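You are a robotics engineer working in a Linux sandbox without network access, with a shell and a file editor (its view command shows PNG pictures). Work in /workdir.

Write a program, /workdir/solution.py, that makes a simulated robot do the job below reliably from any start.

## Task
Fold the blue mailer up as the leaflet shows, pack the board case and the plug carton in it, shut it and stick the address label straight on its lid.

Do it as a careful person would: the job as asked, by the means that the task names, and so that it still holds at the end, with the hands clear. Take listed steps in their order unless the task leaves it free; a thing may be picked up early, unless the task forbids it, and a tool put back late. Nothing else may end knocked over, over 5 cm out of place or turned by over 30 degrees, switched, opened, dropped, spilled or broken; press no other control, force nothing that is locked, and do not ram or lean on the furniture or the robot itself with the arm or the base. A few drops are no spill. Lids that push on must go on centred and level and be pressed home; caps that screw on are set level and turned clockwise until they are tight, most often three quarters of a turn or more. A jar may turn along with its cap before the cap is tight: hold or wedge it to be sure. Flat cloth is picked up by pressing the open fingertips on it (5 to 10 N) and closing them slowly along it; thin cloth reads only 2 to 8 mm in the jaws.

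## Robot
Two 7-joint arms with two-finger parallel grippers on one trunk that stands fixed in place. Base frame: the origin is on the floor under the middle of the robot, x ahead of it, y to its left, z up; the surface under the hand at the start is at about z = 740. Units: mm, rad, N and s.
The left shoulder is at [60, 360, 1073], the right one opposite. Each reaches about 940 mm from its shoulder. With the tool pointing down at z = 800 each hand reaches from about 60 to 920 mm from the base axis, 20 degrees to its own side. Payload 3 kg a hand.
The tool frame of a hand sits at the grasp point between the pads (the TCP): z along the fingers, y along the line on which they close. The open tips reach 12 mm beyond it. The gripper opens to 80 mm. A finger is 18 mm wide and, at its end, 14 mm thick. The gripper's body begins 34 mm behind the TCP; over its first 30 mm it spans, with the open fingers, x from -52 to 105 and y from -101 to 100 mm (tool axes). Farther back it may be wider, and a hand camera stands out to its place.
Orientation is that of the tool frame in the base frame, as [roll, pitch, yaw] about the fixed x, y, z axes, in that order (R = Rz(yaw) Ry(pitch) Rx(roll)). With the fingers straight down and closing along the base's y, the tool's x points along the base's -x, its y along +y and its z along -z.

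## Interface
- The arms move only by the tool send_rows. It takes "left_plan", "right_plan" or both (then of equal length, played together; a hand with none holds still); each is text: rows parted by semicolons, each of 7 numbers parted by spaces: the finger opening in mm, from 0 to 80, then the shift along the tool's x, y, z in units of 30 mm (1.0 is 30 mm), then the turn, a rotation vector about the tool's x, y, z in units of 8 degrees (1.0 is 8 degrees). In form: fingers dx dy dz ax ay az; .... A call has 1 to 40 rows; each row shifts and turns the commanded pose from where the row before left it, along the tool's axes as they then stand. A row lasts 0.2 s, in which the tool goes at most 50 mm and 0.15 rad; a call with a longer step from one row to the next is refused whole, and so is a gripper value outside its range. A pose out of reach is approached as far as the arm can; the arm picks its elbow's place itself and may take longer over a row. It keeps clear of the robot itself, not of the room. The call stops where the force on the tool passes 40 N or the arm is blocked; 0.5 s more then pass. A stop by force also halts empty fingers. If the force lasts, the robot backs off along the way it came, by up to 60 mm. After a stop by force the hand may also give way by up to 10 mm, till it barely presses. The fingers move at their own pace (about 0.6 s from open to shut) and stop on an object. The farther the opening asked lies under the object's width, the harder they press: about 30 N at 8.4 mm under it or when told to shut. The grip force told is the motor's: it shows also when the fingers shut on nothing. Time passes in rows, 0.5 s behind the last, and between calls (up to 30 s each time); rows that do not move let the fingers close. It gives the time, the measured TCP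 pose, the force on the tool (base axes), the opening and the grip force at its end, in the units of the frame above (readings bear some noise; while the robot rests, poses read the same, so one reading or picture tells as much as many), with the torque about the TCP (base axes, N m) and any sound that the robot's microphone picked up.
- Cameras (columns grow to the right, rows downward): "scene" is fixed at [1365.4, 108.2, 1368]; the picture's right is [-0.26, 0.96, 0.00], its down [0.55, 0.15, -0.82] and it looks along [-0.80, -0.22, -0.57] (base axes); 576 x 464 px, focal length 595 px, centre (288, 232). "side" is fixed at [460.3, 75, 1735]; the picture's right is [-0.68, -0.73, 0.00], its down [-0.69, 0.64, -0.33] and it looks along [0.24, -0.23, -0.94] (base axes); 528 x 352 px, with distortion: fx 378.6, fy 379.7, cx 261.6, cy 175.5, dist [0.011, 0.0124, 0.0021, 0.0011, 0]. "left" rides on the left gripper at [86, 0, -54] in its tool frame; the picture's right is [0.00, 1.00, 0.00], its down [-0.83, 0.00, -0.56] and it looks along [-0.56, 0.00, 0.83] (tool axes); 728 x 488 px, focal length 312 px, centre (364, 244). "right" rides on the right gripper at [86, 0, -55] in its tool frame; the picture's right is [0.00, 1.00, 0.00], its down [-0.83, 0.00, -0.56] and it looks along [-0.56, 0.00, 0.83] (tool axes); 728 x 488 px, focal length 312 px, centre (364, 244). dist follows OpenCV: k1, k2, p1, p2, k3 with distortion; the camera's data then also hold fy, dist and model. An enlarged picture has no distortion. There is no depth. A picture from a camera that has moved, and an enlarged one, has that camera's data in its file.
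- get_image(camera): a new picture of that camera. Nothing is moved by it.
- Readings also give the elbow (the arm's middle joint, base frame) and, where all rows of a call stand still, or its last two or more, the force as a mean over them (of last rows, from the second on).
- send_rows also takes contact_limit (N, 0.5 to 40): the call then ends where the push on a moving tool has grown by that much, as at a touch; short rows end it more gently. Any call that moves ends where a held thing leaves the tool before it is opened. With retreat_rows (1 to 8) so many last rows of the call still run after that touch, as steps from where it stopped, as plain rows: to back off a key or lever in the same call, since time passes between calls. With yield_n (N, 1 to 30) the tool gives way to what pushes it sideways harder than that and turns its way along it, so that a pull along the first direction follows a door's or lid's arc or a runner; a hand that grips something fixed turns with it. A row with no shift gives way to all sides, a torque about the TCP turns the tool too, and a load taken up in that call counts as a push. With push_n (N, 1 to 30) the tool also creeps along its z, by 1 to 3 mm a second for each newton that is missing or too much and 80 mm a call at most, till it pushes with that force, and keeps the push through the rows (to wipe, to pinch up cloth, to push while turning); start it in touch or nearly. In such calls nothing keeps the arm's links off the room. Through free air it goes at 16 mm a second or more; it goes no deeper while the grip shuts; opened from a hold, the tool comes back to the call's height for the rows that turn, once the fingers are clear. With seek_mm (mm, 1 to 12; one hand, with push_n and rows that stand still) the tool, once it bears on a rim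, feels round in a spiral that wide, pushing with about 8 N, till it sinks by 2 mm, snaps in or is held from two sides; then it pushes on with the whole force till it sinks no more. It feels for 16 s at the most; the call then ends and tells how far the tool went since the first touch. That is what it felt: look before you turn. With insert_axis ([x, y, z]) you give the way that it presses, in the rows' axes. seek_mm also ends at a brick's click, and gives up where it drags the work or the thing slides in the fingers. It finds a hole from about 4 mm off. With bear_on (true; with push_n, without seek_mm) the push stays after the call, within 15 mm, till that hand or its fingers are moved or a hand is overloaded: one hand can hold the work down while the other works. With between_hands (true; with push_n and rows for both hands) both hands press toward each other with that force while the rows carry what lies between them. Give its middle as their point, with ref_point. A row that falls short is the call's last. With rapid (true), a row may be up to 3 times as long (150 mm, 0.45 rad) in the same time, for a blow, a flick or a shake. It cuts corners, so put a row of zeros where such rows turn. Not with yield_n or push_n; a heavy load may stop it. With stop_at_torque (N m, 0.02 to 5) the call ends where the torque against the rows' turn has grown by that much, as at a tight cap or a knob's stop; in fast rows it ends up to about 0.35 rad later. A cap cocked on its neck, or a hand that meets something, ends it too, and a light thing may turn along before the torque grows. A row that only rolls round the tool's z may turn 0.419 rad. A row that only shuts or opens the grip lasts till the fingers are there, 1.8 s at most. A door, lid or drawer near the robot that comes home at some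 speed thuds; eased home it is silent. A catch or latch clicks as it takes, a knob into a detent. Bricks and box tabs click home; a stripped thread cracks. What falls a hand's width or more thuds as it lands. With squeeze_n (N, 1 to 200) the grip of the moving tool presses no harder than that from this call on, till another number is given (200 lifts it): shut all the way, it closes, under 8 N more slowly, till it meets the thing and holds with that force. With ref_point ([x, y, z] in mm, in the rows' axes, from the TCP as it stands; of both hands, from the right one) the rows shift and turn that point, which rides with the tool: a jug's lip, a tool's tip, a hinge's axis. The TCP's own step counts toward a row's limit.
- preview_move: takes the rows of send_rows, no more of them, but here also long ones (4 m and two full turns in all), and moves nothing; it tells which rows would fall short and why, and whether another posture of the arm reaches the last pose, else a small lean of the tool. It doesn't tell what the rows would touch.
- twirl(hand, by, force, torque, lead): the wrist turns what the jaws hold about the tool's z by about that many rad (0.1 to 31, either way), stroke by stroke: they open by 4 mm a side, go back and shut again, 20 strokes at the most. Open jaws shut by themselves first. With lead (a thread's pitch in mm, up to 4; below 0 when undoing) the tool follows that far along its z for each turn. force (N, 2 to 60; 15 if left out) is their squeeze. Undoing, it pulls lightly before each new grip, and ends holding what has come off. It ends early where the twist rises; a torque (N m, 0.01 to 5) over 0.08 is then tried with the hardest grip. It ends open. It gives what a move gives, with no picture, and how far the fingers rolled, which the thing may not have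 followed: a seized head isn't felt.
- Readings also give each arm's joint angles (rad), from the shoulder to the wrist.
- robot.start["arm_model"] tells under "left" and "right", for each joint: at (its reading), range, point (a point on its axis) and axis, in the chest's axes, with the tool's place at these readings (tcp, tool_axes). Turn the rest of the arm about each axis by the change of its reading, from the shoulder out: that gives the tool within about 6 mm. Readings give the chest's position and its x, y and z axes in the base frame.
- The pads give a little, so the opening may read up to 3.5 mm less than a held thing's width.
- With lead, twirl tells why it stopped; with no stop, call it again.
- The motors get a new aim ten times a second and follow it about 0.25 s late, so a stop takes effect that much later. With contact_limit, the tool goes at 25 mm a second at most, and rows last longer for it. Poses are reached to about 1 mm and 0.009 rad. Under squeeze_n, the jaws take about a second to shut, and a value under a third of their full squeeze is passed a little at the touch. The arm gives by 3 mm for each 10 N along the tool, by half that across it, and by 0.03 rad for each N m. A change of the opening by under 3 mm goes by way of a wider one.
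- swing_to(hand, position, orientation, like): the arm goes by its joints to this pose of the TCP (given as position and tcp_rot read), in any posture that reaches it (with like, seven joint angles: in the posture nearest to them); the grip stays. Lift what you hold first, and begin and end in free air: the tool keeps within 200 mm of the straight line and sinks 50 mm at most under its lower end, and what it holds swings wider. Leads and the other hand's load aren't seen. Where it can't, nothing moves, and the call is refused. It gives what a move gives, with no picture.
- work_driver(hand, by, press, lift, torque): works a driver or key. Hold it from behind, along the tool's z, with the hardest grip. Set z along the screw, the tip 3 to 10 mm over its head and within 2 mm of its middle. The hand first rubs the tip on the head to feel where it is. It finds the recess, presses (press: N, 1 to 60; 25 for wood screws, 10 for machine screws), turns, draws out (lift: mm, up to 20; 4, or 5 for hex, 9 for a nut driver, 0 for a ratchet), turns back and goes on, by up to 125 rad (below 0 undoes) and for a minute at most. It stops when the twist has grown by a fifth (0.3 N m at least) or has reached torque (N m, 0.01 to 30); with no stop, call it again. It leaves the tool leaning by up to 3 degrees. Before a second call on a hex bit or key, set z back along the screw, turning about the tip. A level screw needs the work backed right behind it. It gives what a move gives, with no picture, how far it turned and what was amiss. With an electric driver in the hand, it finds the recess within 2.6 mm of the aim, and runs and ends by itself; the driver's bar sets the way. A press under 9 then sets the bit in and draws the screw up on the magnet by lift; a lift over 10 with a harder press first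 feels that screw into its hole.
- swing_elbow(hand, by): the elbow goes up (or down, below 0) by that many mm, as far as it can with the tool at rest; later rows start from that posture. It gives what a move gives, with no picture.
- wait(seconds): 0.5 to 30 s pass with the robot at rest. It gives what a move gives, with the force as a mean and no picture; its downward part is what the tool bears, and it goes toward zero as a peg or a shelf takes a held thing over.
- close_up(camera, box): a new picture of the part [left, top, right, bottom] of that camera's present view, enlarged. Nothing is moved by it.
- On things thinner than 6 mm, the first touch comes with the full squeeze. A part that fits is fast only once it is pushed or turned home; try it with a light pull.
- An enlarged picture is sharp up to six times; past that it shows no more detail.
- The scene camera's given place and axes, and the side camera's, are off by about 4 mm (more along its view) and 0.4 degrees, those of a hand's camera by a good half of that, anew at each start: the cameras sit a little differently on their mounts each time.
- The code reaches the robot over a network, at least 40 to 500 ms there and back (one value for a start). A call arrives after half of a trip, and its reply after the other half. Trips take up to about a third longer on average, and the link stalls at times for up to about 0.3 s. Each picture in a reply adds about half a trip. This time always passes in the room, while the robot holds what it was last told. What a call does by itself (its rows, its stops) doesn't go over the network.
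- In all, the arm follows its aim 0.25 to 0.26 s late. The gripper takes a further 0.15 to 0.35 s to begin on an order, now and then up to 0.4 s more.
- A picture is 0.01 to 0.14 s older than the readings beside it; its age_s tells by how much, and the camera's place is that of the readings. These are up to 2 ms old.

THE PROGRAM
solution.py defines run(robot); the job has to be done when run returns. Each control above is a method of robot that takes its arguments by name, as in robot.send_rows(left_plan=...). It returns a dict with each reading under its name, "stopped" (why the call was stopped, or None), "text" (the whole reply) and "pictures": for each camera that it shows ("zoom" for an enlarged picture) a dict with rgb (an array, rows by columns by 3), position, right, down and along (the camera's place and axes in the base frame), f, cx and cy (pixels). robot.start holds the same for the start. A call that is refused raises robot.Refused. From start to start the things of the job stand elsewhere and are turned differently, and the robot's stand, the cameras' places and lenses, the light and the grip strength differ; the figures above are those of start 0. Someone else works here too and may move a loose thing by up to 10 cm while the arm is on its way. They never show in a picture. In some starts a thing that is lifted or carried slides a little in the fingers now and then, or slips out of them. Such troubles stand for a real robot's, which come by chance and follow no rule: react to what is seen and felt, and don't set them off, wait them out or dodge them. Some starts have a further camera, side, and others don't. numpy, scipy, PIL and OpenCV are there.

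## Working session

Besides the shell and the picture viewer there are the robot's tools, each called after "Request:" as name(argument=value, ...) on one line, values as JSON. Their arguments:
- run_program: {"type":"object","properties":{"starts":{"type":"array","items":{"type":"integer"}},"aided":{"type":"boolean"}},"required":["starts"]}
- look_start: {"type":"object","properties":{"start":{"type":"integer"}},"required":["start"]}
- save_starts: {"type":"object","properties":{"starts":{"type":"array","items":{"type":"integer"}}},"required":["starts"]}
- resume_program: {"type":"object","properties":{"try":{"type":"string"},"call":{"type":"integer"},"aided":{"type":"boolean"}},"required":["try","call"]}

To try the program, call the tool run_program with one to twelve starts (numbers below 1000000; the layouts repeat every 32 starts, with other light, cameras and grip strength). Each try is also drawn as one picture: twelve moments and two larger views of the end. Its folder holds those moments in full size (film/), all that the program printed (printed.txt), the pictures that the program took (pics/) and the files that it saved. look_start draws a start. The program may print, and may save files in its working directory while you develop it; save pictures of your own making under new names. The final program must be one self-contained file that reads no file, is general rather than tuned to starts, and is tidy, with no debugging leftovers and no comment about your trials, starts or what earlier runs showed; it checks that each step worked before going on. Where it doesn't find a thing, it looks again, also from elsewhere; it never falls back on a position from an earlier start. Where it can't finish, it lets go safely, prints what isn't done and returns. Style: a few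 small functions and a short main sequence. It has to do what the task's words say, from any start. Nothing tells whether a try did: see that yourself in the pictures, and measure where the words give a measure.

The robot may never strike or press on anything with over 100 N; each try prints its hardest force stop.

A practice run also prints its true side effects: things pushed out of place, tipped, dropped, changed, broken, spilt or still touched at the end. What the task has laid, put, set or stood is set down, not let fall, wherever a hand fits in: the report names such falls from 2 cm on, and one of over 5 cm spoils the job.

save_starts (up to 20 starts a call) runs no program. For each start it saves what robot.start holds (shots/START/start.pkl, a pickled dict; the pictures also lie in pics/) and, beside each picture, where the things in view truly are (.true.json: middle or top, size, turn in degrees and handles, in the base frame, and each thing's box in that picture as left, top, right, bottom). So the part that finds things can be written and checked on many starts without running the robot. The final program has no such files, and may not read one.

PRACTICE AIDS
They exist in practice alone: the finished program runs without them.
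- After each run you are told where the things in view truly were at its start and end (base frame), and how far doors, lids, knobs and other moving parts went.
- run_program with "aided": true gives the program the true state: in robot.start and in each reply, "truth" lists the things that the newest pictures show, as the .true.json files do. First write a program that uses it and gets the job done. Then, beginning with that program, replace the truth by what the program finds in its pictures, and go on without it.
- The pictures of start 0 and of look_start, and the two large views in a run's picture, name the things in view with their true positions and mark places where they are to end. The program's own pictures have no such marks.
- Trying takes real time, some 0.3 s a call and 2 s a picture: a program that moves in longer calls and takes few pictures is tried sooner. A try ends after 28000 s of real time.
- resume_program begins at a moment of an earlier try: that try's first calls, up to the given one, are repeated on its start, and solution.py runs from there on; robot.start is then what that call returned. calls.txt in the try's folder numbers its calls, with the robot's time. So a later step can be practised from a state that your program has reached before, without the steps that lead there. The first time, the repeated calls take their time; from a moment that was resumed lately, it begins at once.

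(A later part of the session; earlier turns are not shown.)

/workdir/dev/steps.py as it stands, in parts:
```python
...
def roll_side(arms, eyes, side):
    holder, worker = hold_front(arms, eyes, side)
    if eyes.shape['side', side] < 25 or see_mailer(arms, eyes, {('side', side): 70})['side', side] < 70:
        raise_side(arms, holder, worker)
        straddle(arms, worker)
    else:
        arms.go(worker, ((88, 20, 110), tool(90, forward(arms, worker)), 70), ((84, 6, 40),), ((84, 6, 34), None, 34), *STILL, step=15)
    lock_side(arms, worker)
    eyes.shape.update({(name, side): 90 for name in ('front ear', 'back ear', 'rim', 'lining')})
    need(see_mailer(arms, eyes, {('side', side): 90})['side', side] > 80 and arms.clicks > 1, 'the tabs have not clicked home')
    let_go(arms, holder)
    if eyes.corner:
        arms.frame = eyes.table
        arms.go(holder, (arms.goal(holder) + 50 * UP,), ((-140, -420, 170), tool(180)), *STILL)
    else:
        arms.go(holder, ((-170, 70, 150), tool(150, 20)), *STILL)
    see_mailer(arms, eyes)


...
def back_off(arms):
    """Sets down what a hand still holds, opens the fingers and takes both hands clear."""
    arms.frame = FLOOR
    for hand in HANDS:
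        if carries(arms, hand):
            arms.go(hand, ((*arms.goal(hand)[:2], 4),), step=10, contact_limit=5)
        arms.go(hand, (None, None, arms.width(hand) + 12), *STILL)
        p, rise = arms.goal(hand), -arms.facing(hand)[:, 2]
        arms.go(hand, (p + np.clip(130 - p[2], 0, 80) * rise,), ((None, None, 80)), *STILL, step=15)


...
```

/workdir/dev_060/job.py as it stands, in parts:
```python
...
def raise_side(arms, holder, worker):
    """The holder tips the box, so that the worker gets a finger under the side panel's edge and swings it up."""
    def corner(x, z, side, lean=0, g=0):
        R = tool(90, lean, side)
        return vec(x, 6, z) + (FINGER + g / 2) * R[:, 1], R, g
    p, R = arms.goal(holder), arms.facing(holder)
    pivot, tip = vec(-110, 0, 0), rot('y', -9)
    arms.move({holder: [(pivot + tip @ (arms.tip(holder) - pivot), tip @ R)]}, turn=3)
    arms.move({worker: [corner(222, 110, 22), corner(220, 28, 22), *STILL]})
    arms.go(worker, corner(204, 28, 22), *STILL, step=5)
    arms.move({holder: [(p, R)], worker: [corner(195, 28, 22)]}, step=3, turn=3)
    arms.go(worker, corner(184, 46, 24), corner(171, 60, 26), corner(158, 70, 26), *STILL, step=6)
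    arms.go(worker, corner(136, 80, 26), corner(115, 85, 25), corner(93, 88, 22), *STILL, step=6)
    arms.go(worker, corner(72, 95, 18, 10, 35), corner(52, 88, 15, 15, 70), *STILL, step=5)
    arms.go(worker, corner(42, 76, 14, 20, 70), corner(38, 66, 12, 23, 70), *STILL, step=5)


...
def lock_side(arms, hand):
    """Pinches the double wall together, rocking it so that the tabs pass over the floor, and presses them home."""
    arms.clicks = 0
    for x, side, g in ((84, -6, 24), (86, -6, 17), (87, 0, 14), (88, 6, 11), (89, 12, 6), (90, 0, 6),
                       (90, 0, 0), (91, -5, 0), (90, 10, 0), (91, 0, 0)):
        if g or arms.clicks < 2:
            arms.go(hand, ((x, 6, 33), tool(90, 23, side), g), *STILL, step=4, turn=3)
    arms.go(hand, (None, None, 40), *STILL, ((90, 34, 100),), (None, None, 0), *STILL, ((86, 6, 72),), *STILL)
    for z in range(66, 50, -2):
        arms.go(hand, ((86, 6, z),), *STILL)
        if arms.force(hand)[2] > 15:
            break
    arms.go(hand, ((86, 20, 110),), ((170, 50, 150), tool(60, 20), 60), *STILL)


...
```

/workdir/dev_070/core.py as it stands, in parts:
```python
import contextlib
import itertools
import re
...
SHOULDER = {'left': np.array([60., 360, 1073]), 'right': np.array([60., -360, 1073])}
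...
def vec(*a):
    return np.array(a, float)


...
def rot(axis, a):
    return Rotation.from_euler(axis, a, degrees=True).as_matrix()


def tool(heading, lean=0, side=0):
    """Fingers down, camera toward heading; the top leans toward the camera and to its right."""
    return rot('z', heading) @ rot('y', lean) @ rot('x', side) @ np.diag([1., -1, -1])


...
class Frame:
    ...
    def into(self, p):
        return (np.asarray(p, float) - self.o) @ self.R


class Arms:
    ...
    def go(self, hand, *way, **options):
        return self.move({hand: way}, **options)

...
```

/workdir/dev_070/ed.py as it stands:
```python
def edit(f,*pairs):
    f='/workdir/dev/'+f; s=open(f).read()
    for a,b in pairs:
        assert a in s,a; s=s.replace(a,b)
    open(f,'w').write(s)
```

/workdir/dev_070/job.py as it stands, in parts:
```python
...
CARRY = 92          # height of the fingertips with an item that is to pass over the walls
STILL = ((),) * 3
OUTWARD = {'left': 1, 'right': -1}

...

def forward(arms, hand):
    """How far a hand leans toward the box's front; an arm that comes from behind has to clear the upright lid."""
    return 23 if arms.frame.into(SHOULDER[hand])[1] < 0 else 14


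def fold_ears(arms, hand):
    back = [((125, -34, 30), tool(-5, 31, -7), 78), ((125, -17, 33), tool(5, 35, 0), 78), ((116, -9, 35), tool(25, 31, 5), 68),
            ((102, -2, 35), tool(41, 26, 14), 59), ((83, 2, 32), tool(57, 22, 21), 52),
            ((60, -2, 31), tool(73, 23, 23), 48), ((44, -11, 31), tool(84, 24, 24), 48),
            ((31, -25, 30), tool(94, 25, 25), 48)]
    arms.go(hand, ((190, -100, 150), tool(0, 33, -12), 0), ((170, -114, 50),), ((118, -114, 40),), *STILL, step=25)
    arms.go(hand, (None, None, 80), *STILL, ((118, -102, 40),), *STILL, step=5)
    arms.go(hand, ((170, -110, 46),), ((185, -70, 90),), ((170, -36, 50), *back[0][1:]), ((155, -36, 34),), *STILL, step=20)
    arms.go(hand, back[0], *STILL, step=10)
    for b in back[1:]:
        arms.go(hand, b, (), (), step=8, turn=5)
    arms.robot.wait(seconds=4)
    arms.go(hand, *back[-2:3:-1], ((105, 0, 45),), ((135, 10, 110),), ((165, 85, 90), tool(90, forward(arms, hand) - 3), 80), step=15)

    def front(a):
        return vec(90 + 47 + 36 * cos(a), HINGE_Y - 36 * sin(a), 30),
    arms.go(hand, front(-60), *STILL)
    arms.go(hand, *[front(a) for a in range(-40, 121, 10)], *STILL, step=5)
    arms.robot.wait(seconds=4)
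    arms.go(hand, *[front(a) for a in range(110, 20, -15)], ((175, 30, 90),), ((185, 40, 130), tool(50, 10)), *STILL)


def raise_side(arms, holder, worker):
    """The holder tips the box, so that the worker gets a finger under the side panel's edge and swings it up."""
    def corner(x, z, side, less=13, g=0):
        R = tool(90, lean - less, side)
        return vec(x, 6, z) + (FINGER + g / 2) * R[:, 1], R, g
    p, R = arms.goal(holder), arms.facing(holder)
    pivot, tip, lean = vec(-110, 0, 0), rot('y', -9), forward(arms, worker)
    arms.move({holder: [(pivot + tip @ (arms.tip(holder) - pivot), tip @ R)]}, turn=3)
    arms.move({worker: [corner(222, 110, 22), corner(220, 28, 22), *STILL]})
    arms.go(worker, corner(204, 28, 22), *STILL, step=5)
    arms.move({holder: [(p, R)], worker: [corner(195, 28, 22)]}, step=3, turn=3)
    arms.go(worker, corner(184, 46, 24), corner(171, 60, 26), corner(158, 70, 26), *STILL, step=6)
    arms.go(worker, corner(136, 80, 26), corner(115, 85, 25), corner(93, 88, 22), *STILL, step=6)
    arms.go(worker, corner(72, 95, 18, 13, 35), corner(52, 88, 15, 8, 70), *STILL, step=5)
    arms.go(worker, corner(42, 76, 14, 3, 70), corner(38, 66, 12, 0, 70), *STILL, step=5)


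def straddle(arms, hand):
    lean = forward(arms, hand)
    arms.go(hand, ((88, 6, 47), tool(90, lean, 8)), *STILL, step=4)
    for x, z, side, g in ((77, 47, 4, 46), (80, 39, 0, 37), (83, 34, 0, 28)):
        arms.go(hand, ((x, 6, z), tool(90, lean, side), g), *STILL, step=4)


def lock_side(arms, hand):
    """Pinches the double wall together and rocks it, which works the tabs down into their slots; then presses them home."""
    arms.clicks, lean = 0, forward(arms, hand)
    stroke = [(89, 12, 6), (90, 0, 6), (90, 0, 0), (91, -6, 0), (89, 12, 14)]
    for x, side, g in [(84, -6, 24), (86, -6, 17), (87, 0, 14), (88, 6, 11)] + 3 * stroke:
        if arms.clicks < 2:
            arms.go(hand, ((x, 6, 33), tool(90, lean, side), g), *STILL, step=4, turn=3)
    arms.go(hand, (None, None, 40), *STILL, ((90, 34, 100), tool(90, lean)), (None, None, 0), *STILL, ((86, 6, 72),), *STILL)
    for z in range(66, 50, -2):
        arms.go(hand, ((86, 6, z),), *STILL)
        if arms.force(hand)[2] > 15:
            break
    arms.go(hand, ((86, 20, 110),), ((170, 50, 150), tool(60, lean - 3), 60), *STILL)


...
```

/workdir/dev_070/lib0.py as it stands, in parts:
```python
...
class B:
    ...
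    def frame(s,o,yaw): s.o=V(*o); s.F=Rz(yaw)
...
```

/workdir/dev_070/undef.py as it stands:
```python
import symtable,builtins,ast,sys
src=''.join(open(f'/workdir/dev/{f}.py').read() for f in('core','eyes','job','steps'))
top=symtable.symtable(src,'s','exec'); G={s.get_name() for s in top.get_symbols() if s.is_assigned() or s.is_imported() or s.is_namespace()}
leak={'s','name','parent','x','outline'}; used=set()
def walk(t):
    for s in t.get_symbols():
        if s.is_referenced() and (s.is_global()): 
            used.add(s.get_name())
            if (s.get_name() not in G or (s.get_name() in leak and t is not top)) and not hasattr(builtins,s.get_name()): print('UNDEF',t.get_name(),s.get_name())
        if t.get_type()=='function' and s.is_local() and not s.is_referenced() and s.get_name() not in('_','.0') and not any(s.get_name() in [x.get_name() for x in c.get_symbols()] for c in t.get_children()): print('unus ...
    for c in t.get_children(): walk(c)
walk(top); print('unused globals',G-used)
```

```bash
cd /workdir/dev && cat > /tmp/e1.py <<'E'
from ed import edit
edit('core.py',("import contextlib\n",'''"""Folds the blue mailer, packs the board case and the plug carton in it, shuts it and sticks the label on."""
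import contextlib
'''))
edit('job.py',
('''def forward(arms, hand):
    """How far a hand leans toward the box's front; an arm that comes from behind has to clear the upright lid."""
    return 23 if arms.frame.into(SHOULDER[hand])[1] < 0 else 14


def fold_ears(arms, hand):
''','''def fold_ears(arms, hand):
    """Swings the back ear and then the front ear in, well past square, since the card springs back."""
'''),
("STILL = ((),) * 3\n","FORWARD = 23        # lean toward the box's front that keeps a wrist clear of the upright lid\nSTILL = ((),) * 3   # poses that let an arm settle\n"),
("forward(arms, hand) - 3","FORWARD - 3"),
("tool(90, lean - less, side)","tool(90, FORWARD - less, side)"),
("pivot, tip, lean = vec(-110, 0, 0), rot('y', -9), forward(arms, worker)","pivot, tip = vec(-110, 0, 0), rot('y', -9)"),
("""    lean = forward(arms, hand)
    arms.go(hand, ((88, 6, 47), tool(90, lean, 8))""",'''    """Takes the side wall and its lining between the open jaws and draws them together."""
    arms.go(hand, ((88, 6, 47), tool(90, FORWARD, 8))'''),
("((x, 6, z), tool(90, lean, side), g)","((x, 6, z), tool(90, FORWARD, side), g)"),
("arms.clicks, lean = 0, forward(arms, hand)","arms.clicks = 0"),
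("((x, 6, 33), tool(90, lean, side), g)","((x, 6, 33), tool(90, FORWARD, side), g)"),
("((90, 34, 100), tool(90, lean))","((90, 34, 100), tool(90, FORWARD))"),
("tool(60, lean - 3)","tool(60, FORWARD - 3)"))
edit('steps.py',("forward(arms, worker)","FORWARD"),("((None, None, 80)), *STILL","(None, None, 80), *STILL"))
E
PYTHONPATH=$PYTHONPATH:. python3 /tmp/e1.py; python3 undef.py | grep -v "^unused [a-z_]* [a-zA-Z]*$"; cd ..; dev/em 14 18 27 3 >/dev/null; grep -h "==\|TROUBLE\|in1 \|side1 " /tmp/em_{14,18,27,3}.txt | sed 's/#[0-9]*//g' | cut -c1-130; ./mk; cp -r dev dev_071; wc -l solution.py; grep -n -i "open(\|pickle\|truth\|\btrial\|start [0-9]\|layout\|log(" solution.py
```

```text
unused globals {'run', '_', 'trace'}
== 14 t1131 calls 380
== 18 t1134 calls 401
  roll_side1 roll_side<sim: arms=27(shoulder/wrist)
== 27 t1112 calls 385
  roll_side1 raise_side: carton=3(l.fing)
== 3 t1091 calls 368
  turn_ears_in1 slide<place_mailer: card=3(l.wrist)
  turn_ears_in1 pinch_front<hold_front: card=-1(l.wrist)
1309 solution.py
369:                trial = {**best, key: best[key] + sign * scale * steps[key]}
370:                if (c := cost(trial)) < lowest:
371:                    best, lowest = trial, c
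```

Request:
run_program(starts=[338,347,334,341,320,321,322,323,329,333,340,344])

```text
start 338: the program ran to its end; ended at 1011 s after 498 calls; force stops 0; side effects: none; picture: runs/071_start338/film.png
truly, at the start (base frame, mm): blue mailer middle [504.0, 377.0, 741.0], turned -130.0 degrees; board case middle [768.0, 508.0, 748.0], turned 48.0 degrees; blue mailer inside top [507.0, 375.0, 743.0], turned -130.0 degrees; plug carton middle [643.0, 632.0, 748.0], turned 134.0 degrees; address label middle [428.0, 140.0, 815.0], turned -137.0 degrees; blue mailer front wall middle [439.0, 432.0, 741.0], turned to 0.0 degrees (shut 90.0, open 0.0); label feeder middle [457.0, 110.0, 777.0], turned -137.0 degrees; blue mailer left front ear middle [513.0, 520.0, 741.0], turned to -0.0 degrees (shut 90.0, open 0.0); blue mailer right front ear middle [366.0, 344.0, 741.0], turned to -0.0 degrees (shut 90.0, open 0.0); blue mailer left outer wall middle [584.0, 471.0, 741.0], turned to -0.0 degrees (shut 90.0, open 0.0); blue mailer right outer wall middle [425.0, 283.0, 741.0], turned to -0.0 degrees (shut 90.0, open 0.0); blue mailer left wall top middle [605.0, 497.0, 741.0], turned to 0.0 degrees (shut 90.0, open 0.0); blue mailer right wall top middle [404.0, 258.0, 741.0], turned to 0.0 degrees (shut 90.0, open 0.0); blue mailer back wall middle [570.0, 322.0, 741.0], turned to -0.0 degrees (shut 90.0, open 0.0); blue mailer left inner wall middle [625.0, 521.0, 741.0], turned to 0.0 degrees (shut 90.0, open 0.0); blue mailer right inner wall middle [383.0, 233.0, 741.0], turned to 0.0 degrees (shut 90.0, open 0.0)
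truly, at the end (base frame, mm): blue mailer middle [569.0, 378.0, 741.0], turned -80.0 degrees; board case middle [577.0, 344.0, 751.0], turned 10.0 degrees; blue mailer inside top [573.0, 379.0, 743.0], turned -80.0 degrees; plug carton middle [565.0, 415.0, 751.0], turned -170.0 degrees; address label middle [580.0, 360.0, 800.0], turned -80.0 degrees; blue mailer left wall top middle [553.0, 467.0, 801.0], turned to 85.2 degrees (shut 90.0, open 0.0); blue mailer left outer wall middle [552.0, 470.0, 771.0], turned to 89.5 degrees (shut 90.0, open 0.0); blue mailer left inner wall middle [554.0, 463.0, 772.0], turned to 94.1 degrees (shut 90.0, open 0.0); blue mailer left front ear middle [521.0, 461.0, 770.0], turned to 89.5 degrees (shut 90.0, open 0.0); blue mailer left lid wing middle [558.0, 456.0, 777.0], turned to 99.3 degrees (shut 90.0, open 0.0); blue mailer left back ear middle [584.0, 473.0, 770.0], turned to 89.5 degrees (shut 90.0, open 0.0); blue mailer right wall top middle [585.0, 289.0, 801.0], turned to 90.1 degrees (shut 90.0, open 0.0); blue mailer right outer wall middle [585.0, 286.0, 771.0], turned to 89.5 degrees (shut 90.0, open 0.0); blue mailer right back ear middle [616.0, 295.0, 770.0], turned to 89.5 degrees (shut 90.0, open 0.0); blue mailer right inner wall middle [584.0, 293.0, 772.0], turned to 89.2 degrees (shut 90.0, open 0.0); blue mailer right lid wing middle [585.0, 302.0, 777.0], turned to 99.4 degrees (shut 90.0, open 0.0)
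truly, parts that move: blue mailer front wall turns from 90 (shut) to 0 (open) degrees: 0 at the start, 0 to 143.1 on the way, 89 at the end; blue mailer left front ear turns from 90 (shut) to 0 (open) degrees: -0 at the start, -18.9 to 155.4 on the way, 89.5 at the end; blue mailer right front ear turns from 90 (shut) to 0 (open) degrees: -0 at the start, -18.9 to 159.2 on the way, 89.5 at the end; blue mailer left outer wall turns from 90 (shut) to 0 (open) degrees: -0 at the start, -0.3 to 90.4 on the way, 89.5 at the end; blue mailer right outer wall turns from 90 (shut) to 0 (open) degrees: -0 at the start, -0 to 90.4 on the way, 89.5 at the end; blue mailer left wall top turns from 90 (shut) to 0 (open) degrees: 0 at the start, -0.3 to 98.2 on the way, 85.2 at the end; blue mailer right wall top turns from 90 (shut) to 0 (open) degrees: 0 at the start, 0 to 98.4 on the way, 90.1 at the end; blue mailer back wall turns from 90 (shut) to 0 (open) degrees: -0 at the start, -0 to 156.3 on the way, 89 at the end
The mailer is packed, shut and labelled.

start 347: the program ran to its end; ended at 934 s after 497 calls; force stops 1, the hardest at 40 N; side effects: none; picture: runs/071_start347/film.png
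truly, at the start (base frame, mm): blue mailer middle [508.0, 351.0, 741.0], turned -118.0 degrees; board case middle [835.0, 338.0, 748.0], turned -101.0 degrees; blue mailer inside top [511.0, 349.0, 743.0], turned -118.0 degrees; plug carton middle [660.0, 599.0, 748.0], turned -91.0 degrees; address label middle [490.0, 87.0, 815.0], turned -112.0 degrees; label feeder middle [528.0, 72.0, 777.0], turned -112.0 degrees; blue mailer front wall middle [432.0, 391.0, 741.0], turned to 0.0 degrees (shut 90.0, open 0.0); blue mailer left front ear middle [487.0, 492.0, 741.0], turned to -0.0 degrees (shut 90.0, open 0.0); blue mailer right front ear middle [379.0, 289.0, 741.0], turned to -0.0 degrees (shut 90.0, open 0.0); leaflet middle [875.0, 130.0, 873.0], turned -133.0 degrees; blue mailer right lid wing middle [610.0, 179.0, 741.0], turned to 0.0 degrees (shut 90.0, open 0.0); blue mailer left outer wall middle [565.0, 460.0, 741.0], turned to -0.0 degrees (shut 90.0, open 0.0); blue mailer right outer wall middle [450.0, 243.0, 741.0], turned to -0.0 degrees (shut 90.0, open 0.0); blue mailer left wall top middle [581.0, 489.0, 741.0], turned to 0.0 degrees (shut 90.0, open 0.0); blue mailer right wall top middle [435.0, 214.0, 741.0], turned to 0.0 degrees (shut 90.0, open 0.0); blue mailer right back ear middle [529.0, 210.0, 741.0], turned to 0.0 degrees (shut 90.0, open 0.0)
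truly, at the end (base frame, mm): blue mailer middle [606.0, 346.0, 741.0], turned -81.0 degrees; board case middle [612.0, 316.0, 751.0], turned -171.0 degrees; blue mailer inside top [610.0, 346.0, 743.0], turned -81.0 degrees; plug carton middle [600.0, 381.0, 751.0], turned -171.0 degrees; address label middle [616.0, 326.0, 800.0], turned -81.0 degrees; blue mailer left wall top middle [591.0, 435.0, 801.0], turned to 88.1 degrees (shut 90.0, open 0.0); blue mailer left outer wall middle [591.0, 438.0, 771.0], turned to 89.5 degrees (shut 90.0, open 0.0); blue mailer left front ear middle [560.0, 429.0, 770.0], turned to 89.5 degrees (shut 90.0, open 0.0); blue mailer left inner wall middle [592.0, 431.0, 772.0], turned to 91.2 degrees (shut 90.0, open 0.0); blue mailer left lid wing middle [595.0, 423.0, 777.0], turned to 98.9 degrees (shut 90.0, open 0.0); blue mailer left back ear middle [623.0, 440.0, 770.0], turned to 89.5 degrees (shut 90.0, open 0.0); blue mailer right wall top middle [620.0, 256.0, 800.0], turned to 91.1 degrees (shut 90.0, open 0.0); label feeder middle [528.0, 72.0, 777.0], turned -112.0 degrees; blue mailer right outer wall middle [621.0, 253.0, 771.0], turned to 89.5 degrees (shut 90.0, open 0.0); blue mailer right back ear middle [651.0, 262.0, 770.0], turned to 89.5 degrees (shut 90.0, open 0.0); blue mailer right inner wall middle [620.0, 260.0, 771.0], turned to 88.2 degrees (shut 90.0, open 0.0)
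truly, parts that move: blue mailer front wall turns from 90 (shut) to 0 (open) degrees: 0 at the start, 0 to 144.5 on the way, 89 at the end; blue mailer left front ear turns from 90 (shut) to 0 (open) degrees: -0 at the start, -22.7 to 159.2 on the way, 89.5 at the end; blue mailer right front ear turns from 90 (shut) to 0 (open) degrees: -0 at the start, -22.7 to 156.7 on the way, 90.3 at the end; blue mailer right lid wing turns from 90 (shut) to 0 (open) degrees: 0 at the start, -0.3 to 172 on the way, 99.2 at the end; blue mailer left outer wall turns from 90 (shut) to 0 (open) degrees: -0 at the start, -1.7 to 90.5 on the way, 89.5 at the end; blue mailer right outer wall turns from 90 (shut) to 0 (open) degrees: -0 at the start, -0 to 90.4 on the way, 89.5 at the end; blue mailer left wall top turns from 90 (shut) to 0 (open) degrees: 0 at the start, -0.3 to 98.6 on the way, 88.1 at the end; blue mailer right wall top turns from 90 (shut) to 0 (open) degrees: 0 at the start, 0 to 98.4 on the way, 91.1 at the end
The mailer is packed, shut and labelled.

start 334: the program ran to its end; ended at 1031 s after 518 calls; force stops 0; side effects: none; picture: runs/071_start334/film.png
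truly, at the start (base frame, mm): blue mailer middle [583.0, 178.0, 741.0], turned -141.0 degrees; board case middle [877.0, 153.0, 748.0], turned 104.0 degrees; blue mailer inside top [586.0, 175.0, 743.0], turned -141.0 degrees; plug carton middle [848.0, 287.0, 748.0], turned -32.0 degrees; address label middle [550.0, -103.0, 815.0], turned -145.0 degrees; label feeder middle [574.0, -136.0, 777.0], turned -145.0 degrees; blue mailer front wall middle [529.0, 244.0, 741.0], turned to 0.0 degrees (shut 90.0, open 0.0); blue mailer left front ear middle [618.0, 316.0, 741.0], turned to -0.0 degrees (shut 90.0, open 0.0); blue mailer right back ear middle [548.0, 40.0, 741.0], turned to 0.0 degrees (shut 90.0, open 0.0); blue mailer right inner wall middle [438.0, 59.0, 741.0], turned to 0.0 degrees (shut 90.0, open 0.0); blue mailer right lid wing middle [612.0, -20.0, 741.0], turned to 0.0 degrees (shut 90.0, open 0.0); blue mailer right wall top middle [463.0, 79.0, 741.0], turned to 0.0 degrees (shut 90.0, open 0.0); blue mailer right front ear middle [440.0, 171.0, 741.0], turned to -0.0 degrees (shut 90.0, open 0.0); blue mailer right outer wall middle [488.0, 100.0, 741.0], turned to -0.0 degrees (shut 90.0, open 0.0); blue mailer left outer wall middle [678.0, 256.0, 741.0], turned to -0.0 degrees (shut 90.0, open 0.0); blue mailer left wall top middle [703.0, 277.0, 741.0], turned to 0.0 degrees (shut 90.0, open 0.0)
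truly, at the end (base frame, mm): blue mailer middle [651.0, 175.0, 741.0], turned -79.0 degrees; board case middle [660.0, 146.0, 751.0], turned -169.0 degrees; blue mailer inside top [655.0, 176.0, 743.0], turned -79.0 degrees; plug carton middle [646.0, 213.0, 751.0], turned 12.0 degrees; address label middle [659.0, 155.0, 800.0], turned -79.0 degrees; blue mailer left wall top middle [634.0, 264.0, 801.0], turned to 86.9 degrees (shut 90.0, open 0.0); blue mailer left outer wall middle [633.0, 267.0, 771.0], turned to 89.5 degrees (shut 90.0, open 0.0); blue mailer left front ear middle [602.0, 258.0, 770.0], turned to 89.5 degrees (shut 90.0, open 0.0); blue mailer left inner wall middle [634.0, 260.0, 772.0], turned to 92.4 degrees (shut 90.0, open 0.0); blue mailer left lid wing middle [637.0, 253.0, 777.0], turned to 99.0 degrees (shut 90.0, open 0.0); blue mailer left back ear middle [664.0, 270.0, 769.0], turned to 89.5 degrees (shut 90.0, open 0.0); blue mailer right wall top middle [669.0, 87.0, 800.0], turned to 90.6 degrees (shut 90.0, open 0.0); blue mailer right outer wall middle [670.0, 84.0, 771.0], turned to 89.5 degrees (shut 90.0, open 0.0); blue mailer right back ear middle [700.0, 93.0, 769.0], turned to 89.5 degrees (shut 90.0, open 0.0); blue mailer right inner wall middle [668.0, 91.0, 771.0], turned to 88.7 degrees (shut 90.0, open 0.0); leaflet middle [903.0, -62.0, 873.0], turned -135.0 degrees
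truly, parts that move: blue mailer front wall turns from 90 (shut) to 0 (open) degrees: 0 at the start, 0 to 146.7 on the way, 89 at the end; blue mailer left front ear turns from 90 (shut) to 0 (open) degrees: -0 at the start, -27.9 to 159 on the way, 89.5 at the end; blue mailer right back ear turns from 90 (shut) to 0 (open) degrees: 0 at the start, -51.8 to 150.7 on the way, 89.5 at the end; blue mailer right inner wall turns from 90 (shut) to 0 (open) degrees: 0 at the start, 0 to 105 on the way, 88.7 at the end; blue mailer right lid wing turns from 90 (shut) to 0 (open) degrees: 0 at the start, -0.5 to 172 on the way, 99.8 at the end; blue mailer right wall top turns from 90 (shut) to 0 (open) degrees: 0 at the start, 0 to 99.2 on the way, 90.6 at the end; blue mailer right front ear turns from 90 (shut) to 0 (open) degrees: -0 at the start, -27.9 to 160.5 on the way, 89.5 at the end; blue mailer right outer wall turns from 90 (shut) to 0 (open) degrees: -0 at the start, -0 to 90.4 on the way, 89.5 at the end
The mailer is packed, shut and labelled.

start 341: the program ran to its end; ended at 1032 s after 509 calls; force stops 0; side effects: none; picture: runs/071_start341/film.png
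truly, at the start (base frame, mm): blue mailer middle [644.0, 23.0, 741.0], turned -179.0 degrees; board case middle [871.0, -253.0, 748.0], turned -155.0 degrees; blue mailer inside top [644.0, 19.0, 743.0], turned -179.0 degrees; plug carton middle [886.0, -96.0, 748.0], turned 28.0 degrees; address label middle [410.0, -192.0, 815.0], turned -177.0 degrees; leaflet middle [695.0, -433.0, 873.0], turned 180.0 degrees; label feeder middle [413.0, -233.0, 777.0], turned -177.0 degrees; blue mailer tuck flap middle [648.0, -229.0, 741.0], turned to -0.0 degrees (shut 90.0, open 0.0); blue mailer right lid wing middle [543.0, -151.0, 741.0], turned to 0.0 degrees (shut 90.0, open 0.0); blue mailer right front ear middle [527.0, 105.0, 741.0], turned to -0.0 degrees (shut 90.0, open 0.0); blue mailer front wall middle [642.0, 108.0, 741.0], turned to -0.0 degrees (shut 90.0, open 0.0); blue mailer lid middle [647.0, -148.0, 741.0], turned to -0.0 degrees (shut 90.0, open 0.0); blue mailer right outer wall middle [521.0, 20.0, 741.0], turned to -0.0 degrees (shut 90.0, open 0.0); blue mailer right wall top middle [488.0, 20.0, 741.0], turned to 0.0 degrees (shut 90.0, open 0.0); blue mailer right inner wall middle [456.0, 19.0, 741.0], turned to 0.0 degrees (shut 90.0, open 0.0); blue mailer right back ear middle [530.0, -64.0, 741.0], turned to 0.0 degrees (shut 90.0, open 0.0)
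truly, at the end (base frame, mm): blue mailer middle [614.0, 12.0, 741.0], turned -91.0 degrees; board case middle [616.0, -23.0, 751.0], turned 180.0 degrees; blue mailer inside top [618.0, 12.0, 743.0], turned -91.0 degrees; plug carton middle [615.0, 48.0, 751.0], turned -1.0 degrees; address label middle [615.0, -10.0, 800.0], turned -91.0 degrees; blue mailer left wall top middle [616.0, 102.0, 801.0], turned to 89.1 degrees (shut 90.0, open 0.0); blue mailer left outer wall middle [616.0, 105.0, 771.0], turned to 89.5 degrees (shut 90.0, open 0.0); blue mailer left front ear middle [584.0, 102.0, 770.0], turned to 89.5 degrees (shut 90.0, open 0.0); blue mailer left inner wall middle [616.0, 98.0, 772.0], turned to 90.2 degrees (shut 90.0, open 0.0); blue mailer left lid wing middle [617.0, 90.0, 777.0], turned to 99.8 degrees (shut 90.0, open 0.0); blue mailer left back ear middle [647.0, 101.0, 769.0], turned to 89.5 degrees (shut 90.0, open 0.0); blue mailer right wall top middle [612.0, -79.0, 801.0], turned to 90.3 degrees (shut 90.0, open 0.0); blue mailer right outer wall middle [612.0, -82.0, 771.0], turned to 89.5 degrees (shut 90.0, open 0.0); blue mailer right back ear middle [643.0, -79.0, 769.0], turned to 89.5 degrees (shut 90.0, open 0.0); blue mailer right inner wall middle [612.0, -75.0, 771.0], turned to 89.0 degrees (shut 90.0, open 0.0); blue mailer right lid wing middle [613.0, -66.0, 777.0], turned to 100.4 degrees (shut 90.0, open 0.0)
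truly, parts that move: blue mailer tuck flap turns from 90 (shut) to 0 (open) degrees: -0 at the start, -0 to 116 on the way, 87.8 at the end; blue mailer right lid wing turns from 90 (shut) to 0 (open) degrees: 0 at the start, -1.8 to 172 on the way, 100.4 at the end; blue mailer right front ear turns from 90 (shut) to 0 (open) degrees: -0 at the start, -21.4 to 164.6 on the way, 89.5 at the end; blue mailer front wall turns from 90 (shut) to 0 (open) degrees: -0 at the start, -0.2 to 144 on the way, 89 at the end; blue mailer lid turns from 90 (shut) to 0 (open) degrees: -0 at the start, -5.5 to 94.6 on the way, 91.7 at the end; blue mailer right outer wall turns from 90 (shut) to 0 (open) degrees: -0 at the start, -0 to 90.5 on the way, 89.5 at the end; blue mailer right wall top turns from 90 (shut) to 0 (open) degrees: 0 at the start, -0.4 to 98.5 on the way, 90.3 at the end; blue mailer right inner wall turns from 90 (shut) to 0 (open) degrees: 0 at the start, 0 to 112.9 on the way, 89 at the end
The mailer is packed, shut and labelled.

start 320: the program ran to its end; ended at 934 s after 505 calls; force stops 0; side effects: none; picture: runs/071_start320/film.png
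truly, at the start (base frame, mm): blue mailer middle [619.0, -43.0, 741.0], turned -171.0 degrees; board case middle [910.0, -261.0, 748.0], turned 99.0 degrees; blue mailer inside top [619.0, -47.0, 743.0], turned -171.0 degrees; plug carton middle [837.0, -142.0, 748.0], turned -178.0 degrees; address label middle [420.0, -212.0, 815.0], turned -172.0 degrees; label feeder middle [425.0, -253.0, 777.0], turned -172.0 degrees; leaflet middle [695.0, -433.0, 873.0], turned 180.0 degrees; blue mailer front wall middle [606.0, 42.0, 741.0], turned to 0.0 degrees (shut 90.0, open 0.0); blue mailer left front ear middle [720.0, 58.0, 741.0], turned to -0.0 degrees (shut 90.0, open 0.0); blue mailer right lid wing middle [542.0, -227.0, 741.0], turned to 0.0 degrees (shut 90.0, open 0.0); blue mailer right front ear middle [493.0, 24.0, 741.0], turned to -0.0 degrees (shut 90.0, open 0.0); blue mailer tuck flap middle [656.0, -291.0, 741.0], turned to -0.0 degrees (shut 90.0, open 0.0); blue mailer left outer wall middle [740.0, -24.0, 741.0], turned to -0.0 degrees (shut 90.0, open 0.0); blue mailer lid middle [644.0, -211.0, 741.0], turned to -0.0 degrees (shut 90.0, open 0.0); blue mailer right back ear middle [518.0, -143.0, 741.0], turned to 0.0 degrees (shut 90.0, open 0.0); blue mailer left wall top middle [773.0, -19.0, 741.0], turned to 0.0 degrees (shut 90.0, open 0.0)
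truly, at the end (base frame, mm): blue mailer middle [614.0, 4.0, 741.0], turned -88.0 degrees; board case middle [613.0, -33.0, 751.0], turned 2.0 degrees; blue mailer inside top [618.0, 4.0, 743.0], turned -88.0 degrees; plug carton middle [615.0, 40.0, 751.0], turned -179.0 degrees; address label middle [618.0, -20.0, 800.0], turned -88.0 degrees; blue mailer left wall top middle [611.0, 94.0, 801.0], turned to 86.6 degrees (shut 90.0, open 0.0); blue mailer left outer wall middle [611.0, 97.0, 771.0], turned to 89.5 degrees (shut 90.0, open 0.0); blue mailer left front ear middle [579.0, 93.0, 770.0], turned to 89.5 degrees (shut 90.0, open 0.0); blue mailer left inner wall middle [612.0, 90.0, 772.0], turned to 92.7 degrees (shut 90.0, open 0.0); blue mailer left lid wing middle [613.0, 82.0, 777.0], turned to 99.3 degrees (shut 90.0, open 0.0); blue mailer left back ear middle [643.0, 95.0, 770.0], turned to 89.5 degrees (shut 90.0, open 0.0); blue mailer right wall top middle [616.0, -86.0, 801.0], turned to 85.1 degrees (shut 90.0, open 0.0); blue mailer right outer wall middle [617.0, -90.0, 771.0], turned to 89.5 degrees (shut 90.0, open 0.0); blue mailer right back ear middle [648.0, -85.0, 770.0], turned to 89.5 degrees (shut 90.0, open 0.0); blue mailer right inner wall middle [616.0, -83.0, 772.0], turned to 94.2 degrees (shut 90.0, open 0.0); blue mailer right lid wing middle [618.0, -75.0, 777.0], turned to 99.0 degrees (shut 90.0, open 0.0)
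truly, parts that move: blue mailer front wall turns from 90 (shut) to 0 (open) degrees: 0 at the start, 0 to 143.6 on the way, 89 at the end; blue mailer left front ear turns from 90 (shut) to 0 (open) degrees: -0 at the start, -20.4 to 153 on the way, 89.5 at the end; blue mailer right lid wing turns from 90 (shut) to 0 (open) degrees: 0 at the start, -4.6 to 172 on the way, 99 at the end; blue mailer right front ear turns from 90 (shut) to 0 (open) degrees: -0 at the start, -20.4 to 166.9 on the way, 89.5 at the end; blue mailer tuck flap turns from 90 (shut) to 0 (open) degrees: -0 at the start, -0 to 114.4 on the way, 87.2 at the end; blue mailer left outer wall turns from 90 (shut) to 0 (open) degrees: -0 at the start, -0 to 90.5 on the way, 89.5 at the end; blue mailer lid turns from 90 (shut) to 0 (open) degrees: -0 at the start, -3.6 to 94.6 on the way, 92.2 at the end; blue mailer right back ear turns from 90 (shut) to 0 (open) degrees: 0 at the start, -69.7 to 150.6 on the way, 89.5 at the end
The mailer is packed, shut and labelled.

start 321: the program ran to its end; ended at 729 s after 330 calls; force stops 1, the hardest at 40 N; side effects: none; picture: runs/071_start321/film.png
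truly, at the start (base frame, mm): blue mailer middle [559.0, 6.0, 741.0], turned 173.0 degrees; board case middle [825.0, -239.0, 748.0], turned -91.0 degrees; blue mailer inside top [558.0, 2.0, 743.0], turned 173.0 degrees; plug carton middle [716.0, -242.0, 748.0], turned 84.0 degrees; address label middle [366.0, -193.0, 815.0], turned 173.0 degrees; label feeder middle [361.0, -233.0, 777.0], turned 173.0 degrees; blue mailer front wall middle [570.0, 91.0, 741.0], turned to 0.0 degrees (shut 90.0, open 0.0); blue mailer right front ear middle [456.0, 105.0, 741.0], turned to -0.0 degrees (shut 90.0, open 0.0); blue mailer tuck flap middle [526.0, -243.0, 741.0], turned to -0.0 degrees (shut 90.0, open 0.0); blue mailer right outer wall middle [437.0, 22.0, 741.0], turned to -0.0 degrees (shut 90.0, open 0.0); blue mailer right wall top middle [404.0, 26.0, 741.0], turned to 0.0 degrees (shut 90.0, open 0.0); leaflet middle [676.0, -426.0, 873.0], turned 180.0 degrees; blue mailer left front ear middle [683.0, 76.0, 741.0], turned to -0.0 degrees (shut 90.0, open 0.0); blue mailer right lid wing middle [434.0, -150.0, 741.0], turned to 0.0 degrees (shut 90.0, open 0.0); blue mailer right inner wall middle [372.0, 31.0, 741.0], turned to 0.0 degrees (shut 90.0, open 0.0); blue mailer lid middle [537.0, -163.0, 741.0], turned to -0.0 degrees (shut 90.0, open 0.0)
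truly, at the end (base frame, mm): blue mailer middle [476.0, 10.0, 741.0], turned -90.0 degrees; board case middle [784.0, -240.0, 748.0], turned -124.0 degrees; plug carton middle [715.0, -242.0, 748.0], turned 84.0 degrees; address label middle [366.0, -193.0, 815.0], turned 173.0 degrees; blue mailer left lid wing middle [529.0, 114.0, 856.0], turned to -0.0 degrees (shut 90.0, open 0.0); leaflet middle [676.0, -426.0, 873.0], turned 180.0 degrees; code plug middle [935.0, -145.0, 761.0], turned 180.0 degrees; blue mailer left back ear middle [506.0, 101.0, 769.0], turned to 89.5 degrees (shut 90.0, open 0.0); blue mailer left wall top middle [475.0, 101.0, 801.0], turned to 86.9 degrees (shut 90.0, open 0.0); knurled nut middle [933.0, -65.0, 761.0], turned -180.0 degrees; blue mailer left outer wall middle [475.0, 104.0, 771.0], turned to 89.5 degrees (shut 90.0, open 0.0); blue mailer left inner wall middle [476.0, 97.0, 772.0], turned to 92.5 degrees (shut 90.0, open 0.0); clamp parts block middle [960.0, -75.0, 747.0], turned 180.0 degrees; blue mailer lid middle [529.0, 10.0, 855.0], turned to 0.4 degrees (shut 90.0, open 0.0); clamp bar middle [988.0, -81.0, 761.0], turned -90.0 degrees; blue mailer tuck flap middle [527.0, 10.0, 936.0], turned to 0.5 degrees (shut 90.0, open 0.0)
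truly, parts that move: blue mailer front wall turns from 90 (shut) to 0 (open) degrees: 0 at the start, 0 to 146.8 on the way, 90.2 at the end; blue mailer right front ear turns from 90 (shut) to 0 (open) degrees: -0 at the start, -27.9 to 158.7 on the way, 89.5 at the end; blue mailer tuck flap turns from 90 (shut) to 0 (open) degrees: -0 at the start, -0 to 1 on the way, 0.5 at the end; blue mailer right outer wall turns from 90 (shut) to 0 (open) degrees: -0 at the start, -0.6 to 90.5 on the way, 89.5 at the end; blue mailer right wall top turns from 90 (shut) to 0 (open) degrees: 0 at the start, -0.4 to 98.9 on the way, 90.6 at the end; blue mailer left front ear turns from 90 (shut) to 0 (open) degrees: -0 at the start, -27.9 to 156.5 on the way, 89.5 at the end; blue mailer right lid wing turns from 90 (shut) to 0 (open) degrees: 0 at the start, -1.7 to 0.2 on the way, -1.1 at the end; blue mailer right inner wall turns from 90 (shut) to 0 (open) degrees: 0 at the start, 0 to 111.9 on the way, 88.7 at the end
Trouble in packing the board case: the board case has slipped out of the fingers
Trouble in packing the board case: the fingers have met something
Trouble in packing the board case: the fingers have met something
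Trouble in packing the board case: the fingers have met something
Trouble in packing the board case: the fingers have met something
Not done: packing the board case, packing the plug carton, turning the wings in, shutting the lid, sticking the label on

start 322: the program ran to its end; ended at 1010 s after 499 calls; force stops 0; side effects: none; picture: runs/071_start322/film.png
truly, at the start (base frame, mm): blue mailer middle [586.0, -33.0, 741.0], turned -161.0 degrees; board case middle [844.0, -247.0, 748.0], turned -131.0 degrees; blue mailer inside top [587.0, -37.0, 743.0], turned -161.0 degrees; plug carton middle [849.0, 68.0, 748.0], turned 153.0 degrees; address label middle [352.0, -188.0, 815.0], turned -170.0 degrees; leaflet middle [645.0, -433.0, 873.0], turned 180.0 degrees; blue mailer left front ear middle [668.0, 84.0, 741.0], turned to -0.0 degrees (shut 90.0, open 0.0); blue mailer right lid wing middle [542.0, -229.0, 741.0], turned to 0.0 degrees (shut 90.0, open 0.0); blue mailer front wall middle [559.0, 48.0, 741.0], turned to 0.0 degrees (shut 90.0, open 0.0); label feeder middle [360.0, -228.0, 777.0], turned -170.0 degrees; blue mailer left outer wall middle [703.0, 6.0, 741.0], turned to -0.0 degrees (shut 90.0, open 0.0); blue mailer tuck flap middle [666.0, -271.0, 741.0], turned to -0.0 degrees (shut 90.0, open 0.0); blue mailer left wall top middle [734.0, 17.0, 741.0], turned to 0.0 degrees (shut 90.0, open 0.0); blue mailer right back ear middle [504.0, -150.0, 741.0], turned to 0.0 degrees (shut 90.0, open 0.0); blue mailer lid middle [640.0, -195.0, 741.0], turned to -0.0 degrees (shut 90.0, open 0.0); blue mailer left inner wall middle [764.0, 27.0, 741.0], turned to 0.0 degrees (shut 90.0, open 0.0)
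truly, at the end (base frame, mm): blue mailer middle [550.0, 4.0, 741.0], turned -89.0 degrees; board case middle [549.0, -31.0, 751.0], turned -180.0 degrees; plug carton middle [552.0, 41.0, 751.0], turned -179.0 degrees; address label middle [553.0, -19.0, 800.0], turned -89.0 degrees; blue mailer left wall top middle [549.0, 94.0, 800.0], turned to 91.1 degrees (shut 90.0, open 0.0); blue mailer left outer wall middle [549.0, 98.0, 771.0], turned to 89.5 degrees (shut 90.0, open 0.0); blue mailer left front ear middle [517.0, 94.0, 770.0], turned to 89.5 degrees (shut 90.0, open 0.0); blue mailer left lid wing middle [551.0, 83.0, 777.0], turned to 99.7 degrees (shut 90.0, open 0.0); blue mailer left inner wall middle [549.0, 91.0, 771.0], turned to 88.2 degrees (shut 90.0, open 0.0); blue mailer left back ear middle [581.0, 95.0, 770.0], turned to 89.5 degrees (shut 90.0, open 0.0); blue mailer right wall top middle [551.0, -86.0, 801.0], turned to 88.9 degrees (shut 90.0, open 0.0); blue mailer right outer wall middle [551.0, -89.0, 771.0], turned to 89.5 degrees (shut 90.0, open 0.0); blue mailer right back ear middle [582.0, -86.0, 770.0], turned to 89.5 degrees (shut 90.0, open 0.0); blue mailer right inner wall middle [551.0, -82.0, 772.0], turned to 90.4 degrees (shut 90.0, open 0.0); blue mailer right lid wing middle [552.0, -74.0, 777.0], turned to 99.6 degrees (shut 90.0, open 0.0); blue mailer lid middle [551.0, 4.0, 798.0], turned to 92.1 degrees (shut 90.0, open 0.0)
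truly, parts that move: blue mailer left front ear turns from 90 (shut) to 0 (open) degrees: -0 at the start, -24.3 to 153.8 on the way, 89.5 at the end; blue mailer right lid wing turns from 90 (shut) to 0 (open) degrees: 0 at the start, -1.7 to 172 on the way, 99.6 at the end; blue mailer front wall turns from 90 (shut) to 0 (open) degrees: 0 at the start, -0.1 to 145.1 on the way, 89 at the end; blue mailer left outer wall turns from 90 (shut) to 0 (open) degrees: -0 at the start, -0 to 90.4 on the way, 89.5 at the end; blue mailer tuck flap turns from 90 (shut) to 0 (open) degrees: -0 at the start, -0 to 116.1 on the way, 87.4 at the end; blue mailer left wall top turns from 90 (shut) to 0 (open) degrees: 0 at the start, 0 to 98.7 on the way, 91.1 at the end; blue mailer right back ear turns from 90 (shut) to 0 (open) degrees: 0 at the start, -72.9 to 148.9 on the way, 89.5 at the end; blue mailer lid turns from 90 (shut) to 0 (open) degrees: -0 at the start, -5.9 to 96 on the way, 92.1 at the end
The mailer is packed, shut and labelled.

start 323: the program ran to its end; ended at 889 s after 489 calls; force stops 0; side effects: none; picture: runs/071_start323/film.png
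truly, at the start (base frame, mm): blue mailer middle [593.0, -6.0, 741.0], turned 165.0 degrees; board case middle [833.0, -216.0, 748.0], turned -13.0 degrees; blue mailer inside top [592.0, -10.0, 743.0], turned 165.0 degrees; plug carton middle [847.0, 15.0, 748.0], turned -76.0 degrees; address label middle [378.0, -203.0, 815.0], turned 175.0 degrees; leaflet middle [652.0, -432.0, 873.0], turned -180.0 degrees; blue mailer right front ear middle [504.0, 105.0, 741.0], turned to -0.0 degrees (shut 90.0, open 0.0); blue mailer tuck flap middle [530.0, -249.0, 741.0], turned to -0.0 degrees (shut 90.0, open 0.0); label feeder middle [375.0, -244.0, 777.0], turned 175.0 degrees; blue mailer right outer wall middle [474.0, 25.0, 741.0], turned to -0.0 degrees (shut 90.0, open 0.0); blue mailer right wall top middle [443.0, 34.0, 741.0], turned to 0.0 degrees (shut 90.0, open 0.0); blue mailer front wall middle [615.0, 77.0, 741.0], turned to 0.0 degrees (shut 90.0, open 0.0); blue mailer lid middle [550.0, -171.0, 741.0], turned to -0.0 degrees (shut 90.0, open 0.0); blue mailer right inner wall middle [411.0, 42.0, 741.0], turned to 0.0 degrees (shut 90.0, open 0.0); blue mailer left lid wing middle [651.0, -198.0, 741.0], turned to 0.0 degrees (shut 90.0, open 0.0); blue mailer right lid wing middle [450.0, -145.0, 741.0], turned to 0.0 degrees (shut 90.0, open 0.0)
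truly, at the end (base frame, mm): blue mailer middle [571.0, 12.0, 741.0], turned -89.0 degrees; board case middle [571.0, -19.0, 751.0], turned 1.0 degrees; blue mailer inside top [575.0, 12.0, 743.0], turned -89.0 degrees; plug carton middle [571.0, 50.0, 751.0], turned 2.0 degrees; address label middle [574.0, -9.0, 800.0], turned -89.0 degrees; blue mailer left wall top middle [569.0, 102.0, 801.0], turned to 86.0 degrees (shut 90.0, open 0.0); blue mailer left outer wall middle [569.0, 105.0, 771.0], turned to 89.5 degrees (shut 90.0, open 0.0); blue mailer left front ear middle [537.0, 101.0, 770.0], turned to 89.5 degrees (shut 90.0, open 0.0); blue mailer left inner wall middle [569.0, 98.0, 772.0], turned to 93.3 degrees (shut 90.0, open 0.0); blue mailer left lid wing middle [571.0, 90.0, 777.0], turned to 98.9 degrees (shut 90.0, open 0.0); blue mailer left back ear middle [601.0, 102.0, 770.0], turned to 89.5 degrees (shut 90.0, open 0.0); blue mailer right wall top middle [572.0, -79.0, 801.0], turned to 88.2 degrees (shut 90.0, open 0.0); blue mailer right outer wall middle [572.0, -82.0, 771.0], turned to 89.5 degrees (shut 90.0, open 0.0); blue mailer right back ear middle [604.0, -78.0, 770.0], turned to 89.5 degrees (shut 90.0, open 0.0); blue mailer right inner wall middle [572.0, -75.0, 772.0], turned to 91.1 degrees (shut 90.0, open 0.0); blue mailer right lid wing middle [573.0, -67.0, 777.0], turned to 98.4 degrees (shut 90.0, open 0.0)
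truly, parts that move: blue mailer right front ear turns from 90 (shut) to 0 (open) degrees: -0 at the start, -26.1 to 159.6 on the way, 89.5 at the end; blue mailer tuck flap turns from 90 (shut) to 0 (open) degrees: -0 at the start, -0 to 116.2 on the way, 87.4 at the end; blue mailer right outer wall turns from 90 (shut) to 0 (open) degrees: -0 at the start, -0.3 to 90.4 on the way, 89.5 at the end; blue mailer right wall top turns from 90 (shut) to 0 (open) degrees: 0 at the start, -0.4 to 98.4 on the way, 88.2 at the end; blue mailer front wall turns from 90 (shut) to 0 (open) degrees: 0 at the start, 0 to 145.7 on the way, 89 at the end; blue mailer lid turns from 90 (shut) to 0 (open) degrees: -0 at the start, -5 to 94.6 on the way, 92.1 at the end; blue mailer right inner wall turns from 90 (shut) to 0 (open) degrees: 0 at the start, 0 to 111 on the way, 91.1 at the end; blue mailer left lid wing turns from 90 (shut) to 0 (open) degrees: 0 at the start, 0 to 172 on the way, 98.9 at the end
The mailer is packed, shut and labelled.

start 329: the program ran to its end; ended at 919 s after 488 calls; force stops 0; side effects: none; picture: runs/071_start329/film.png
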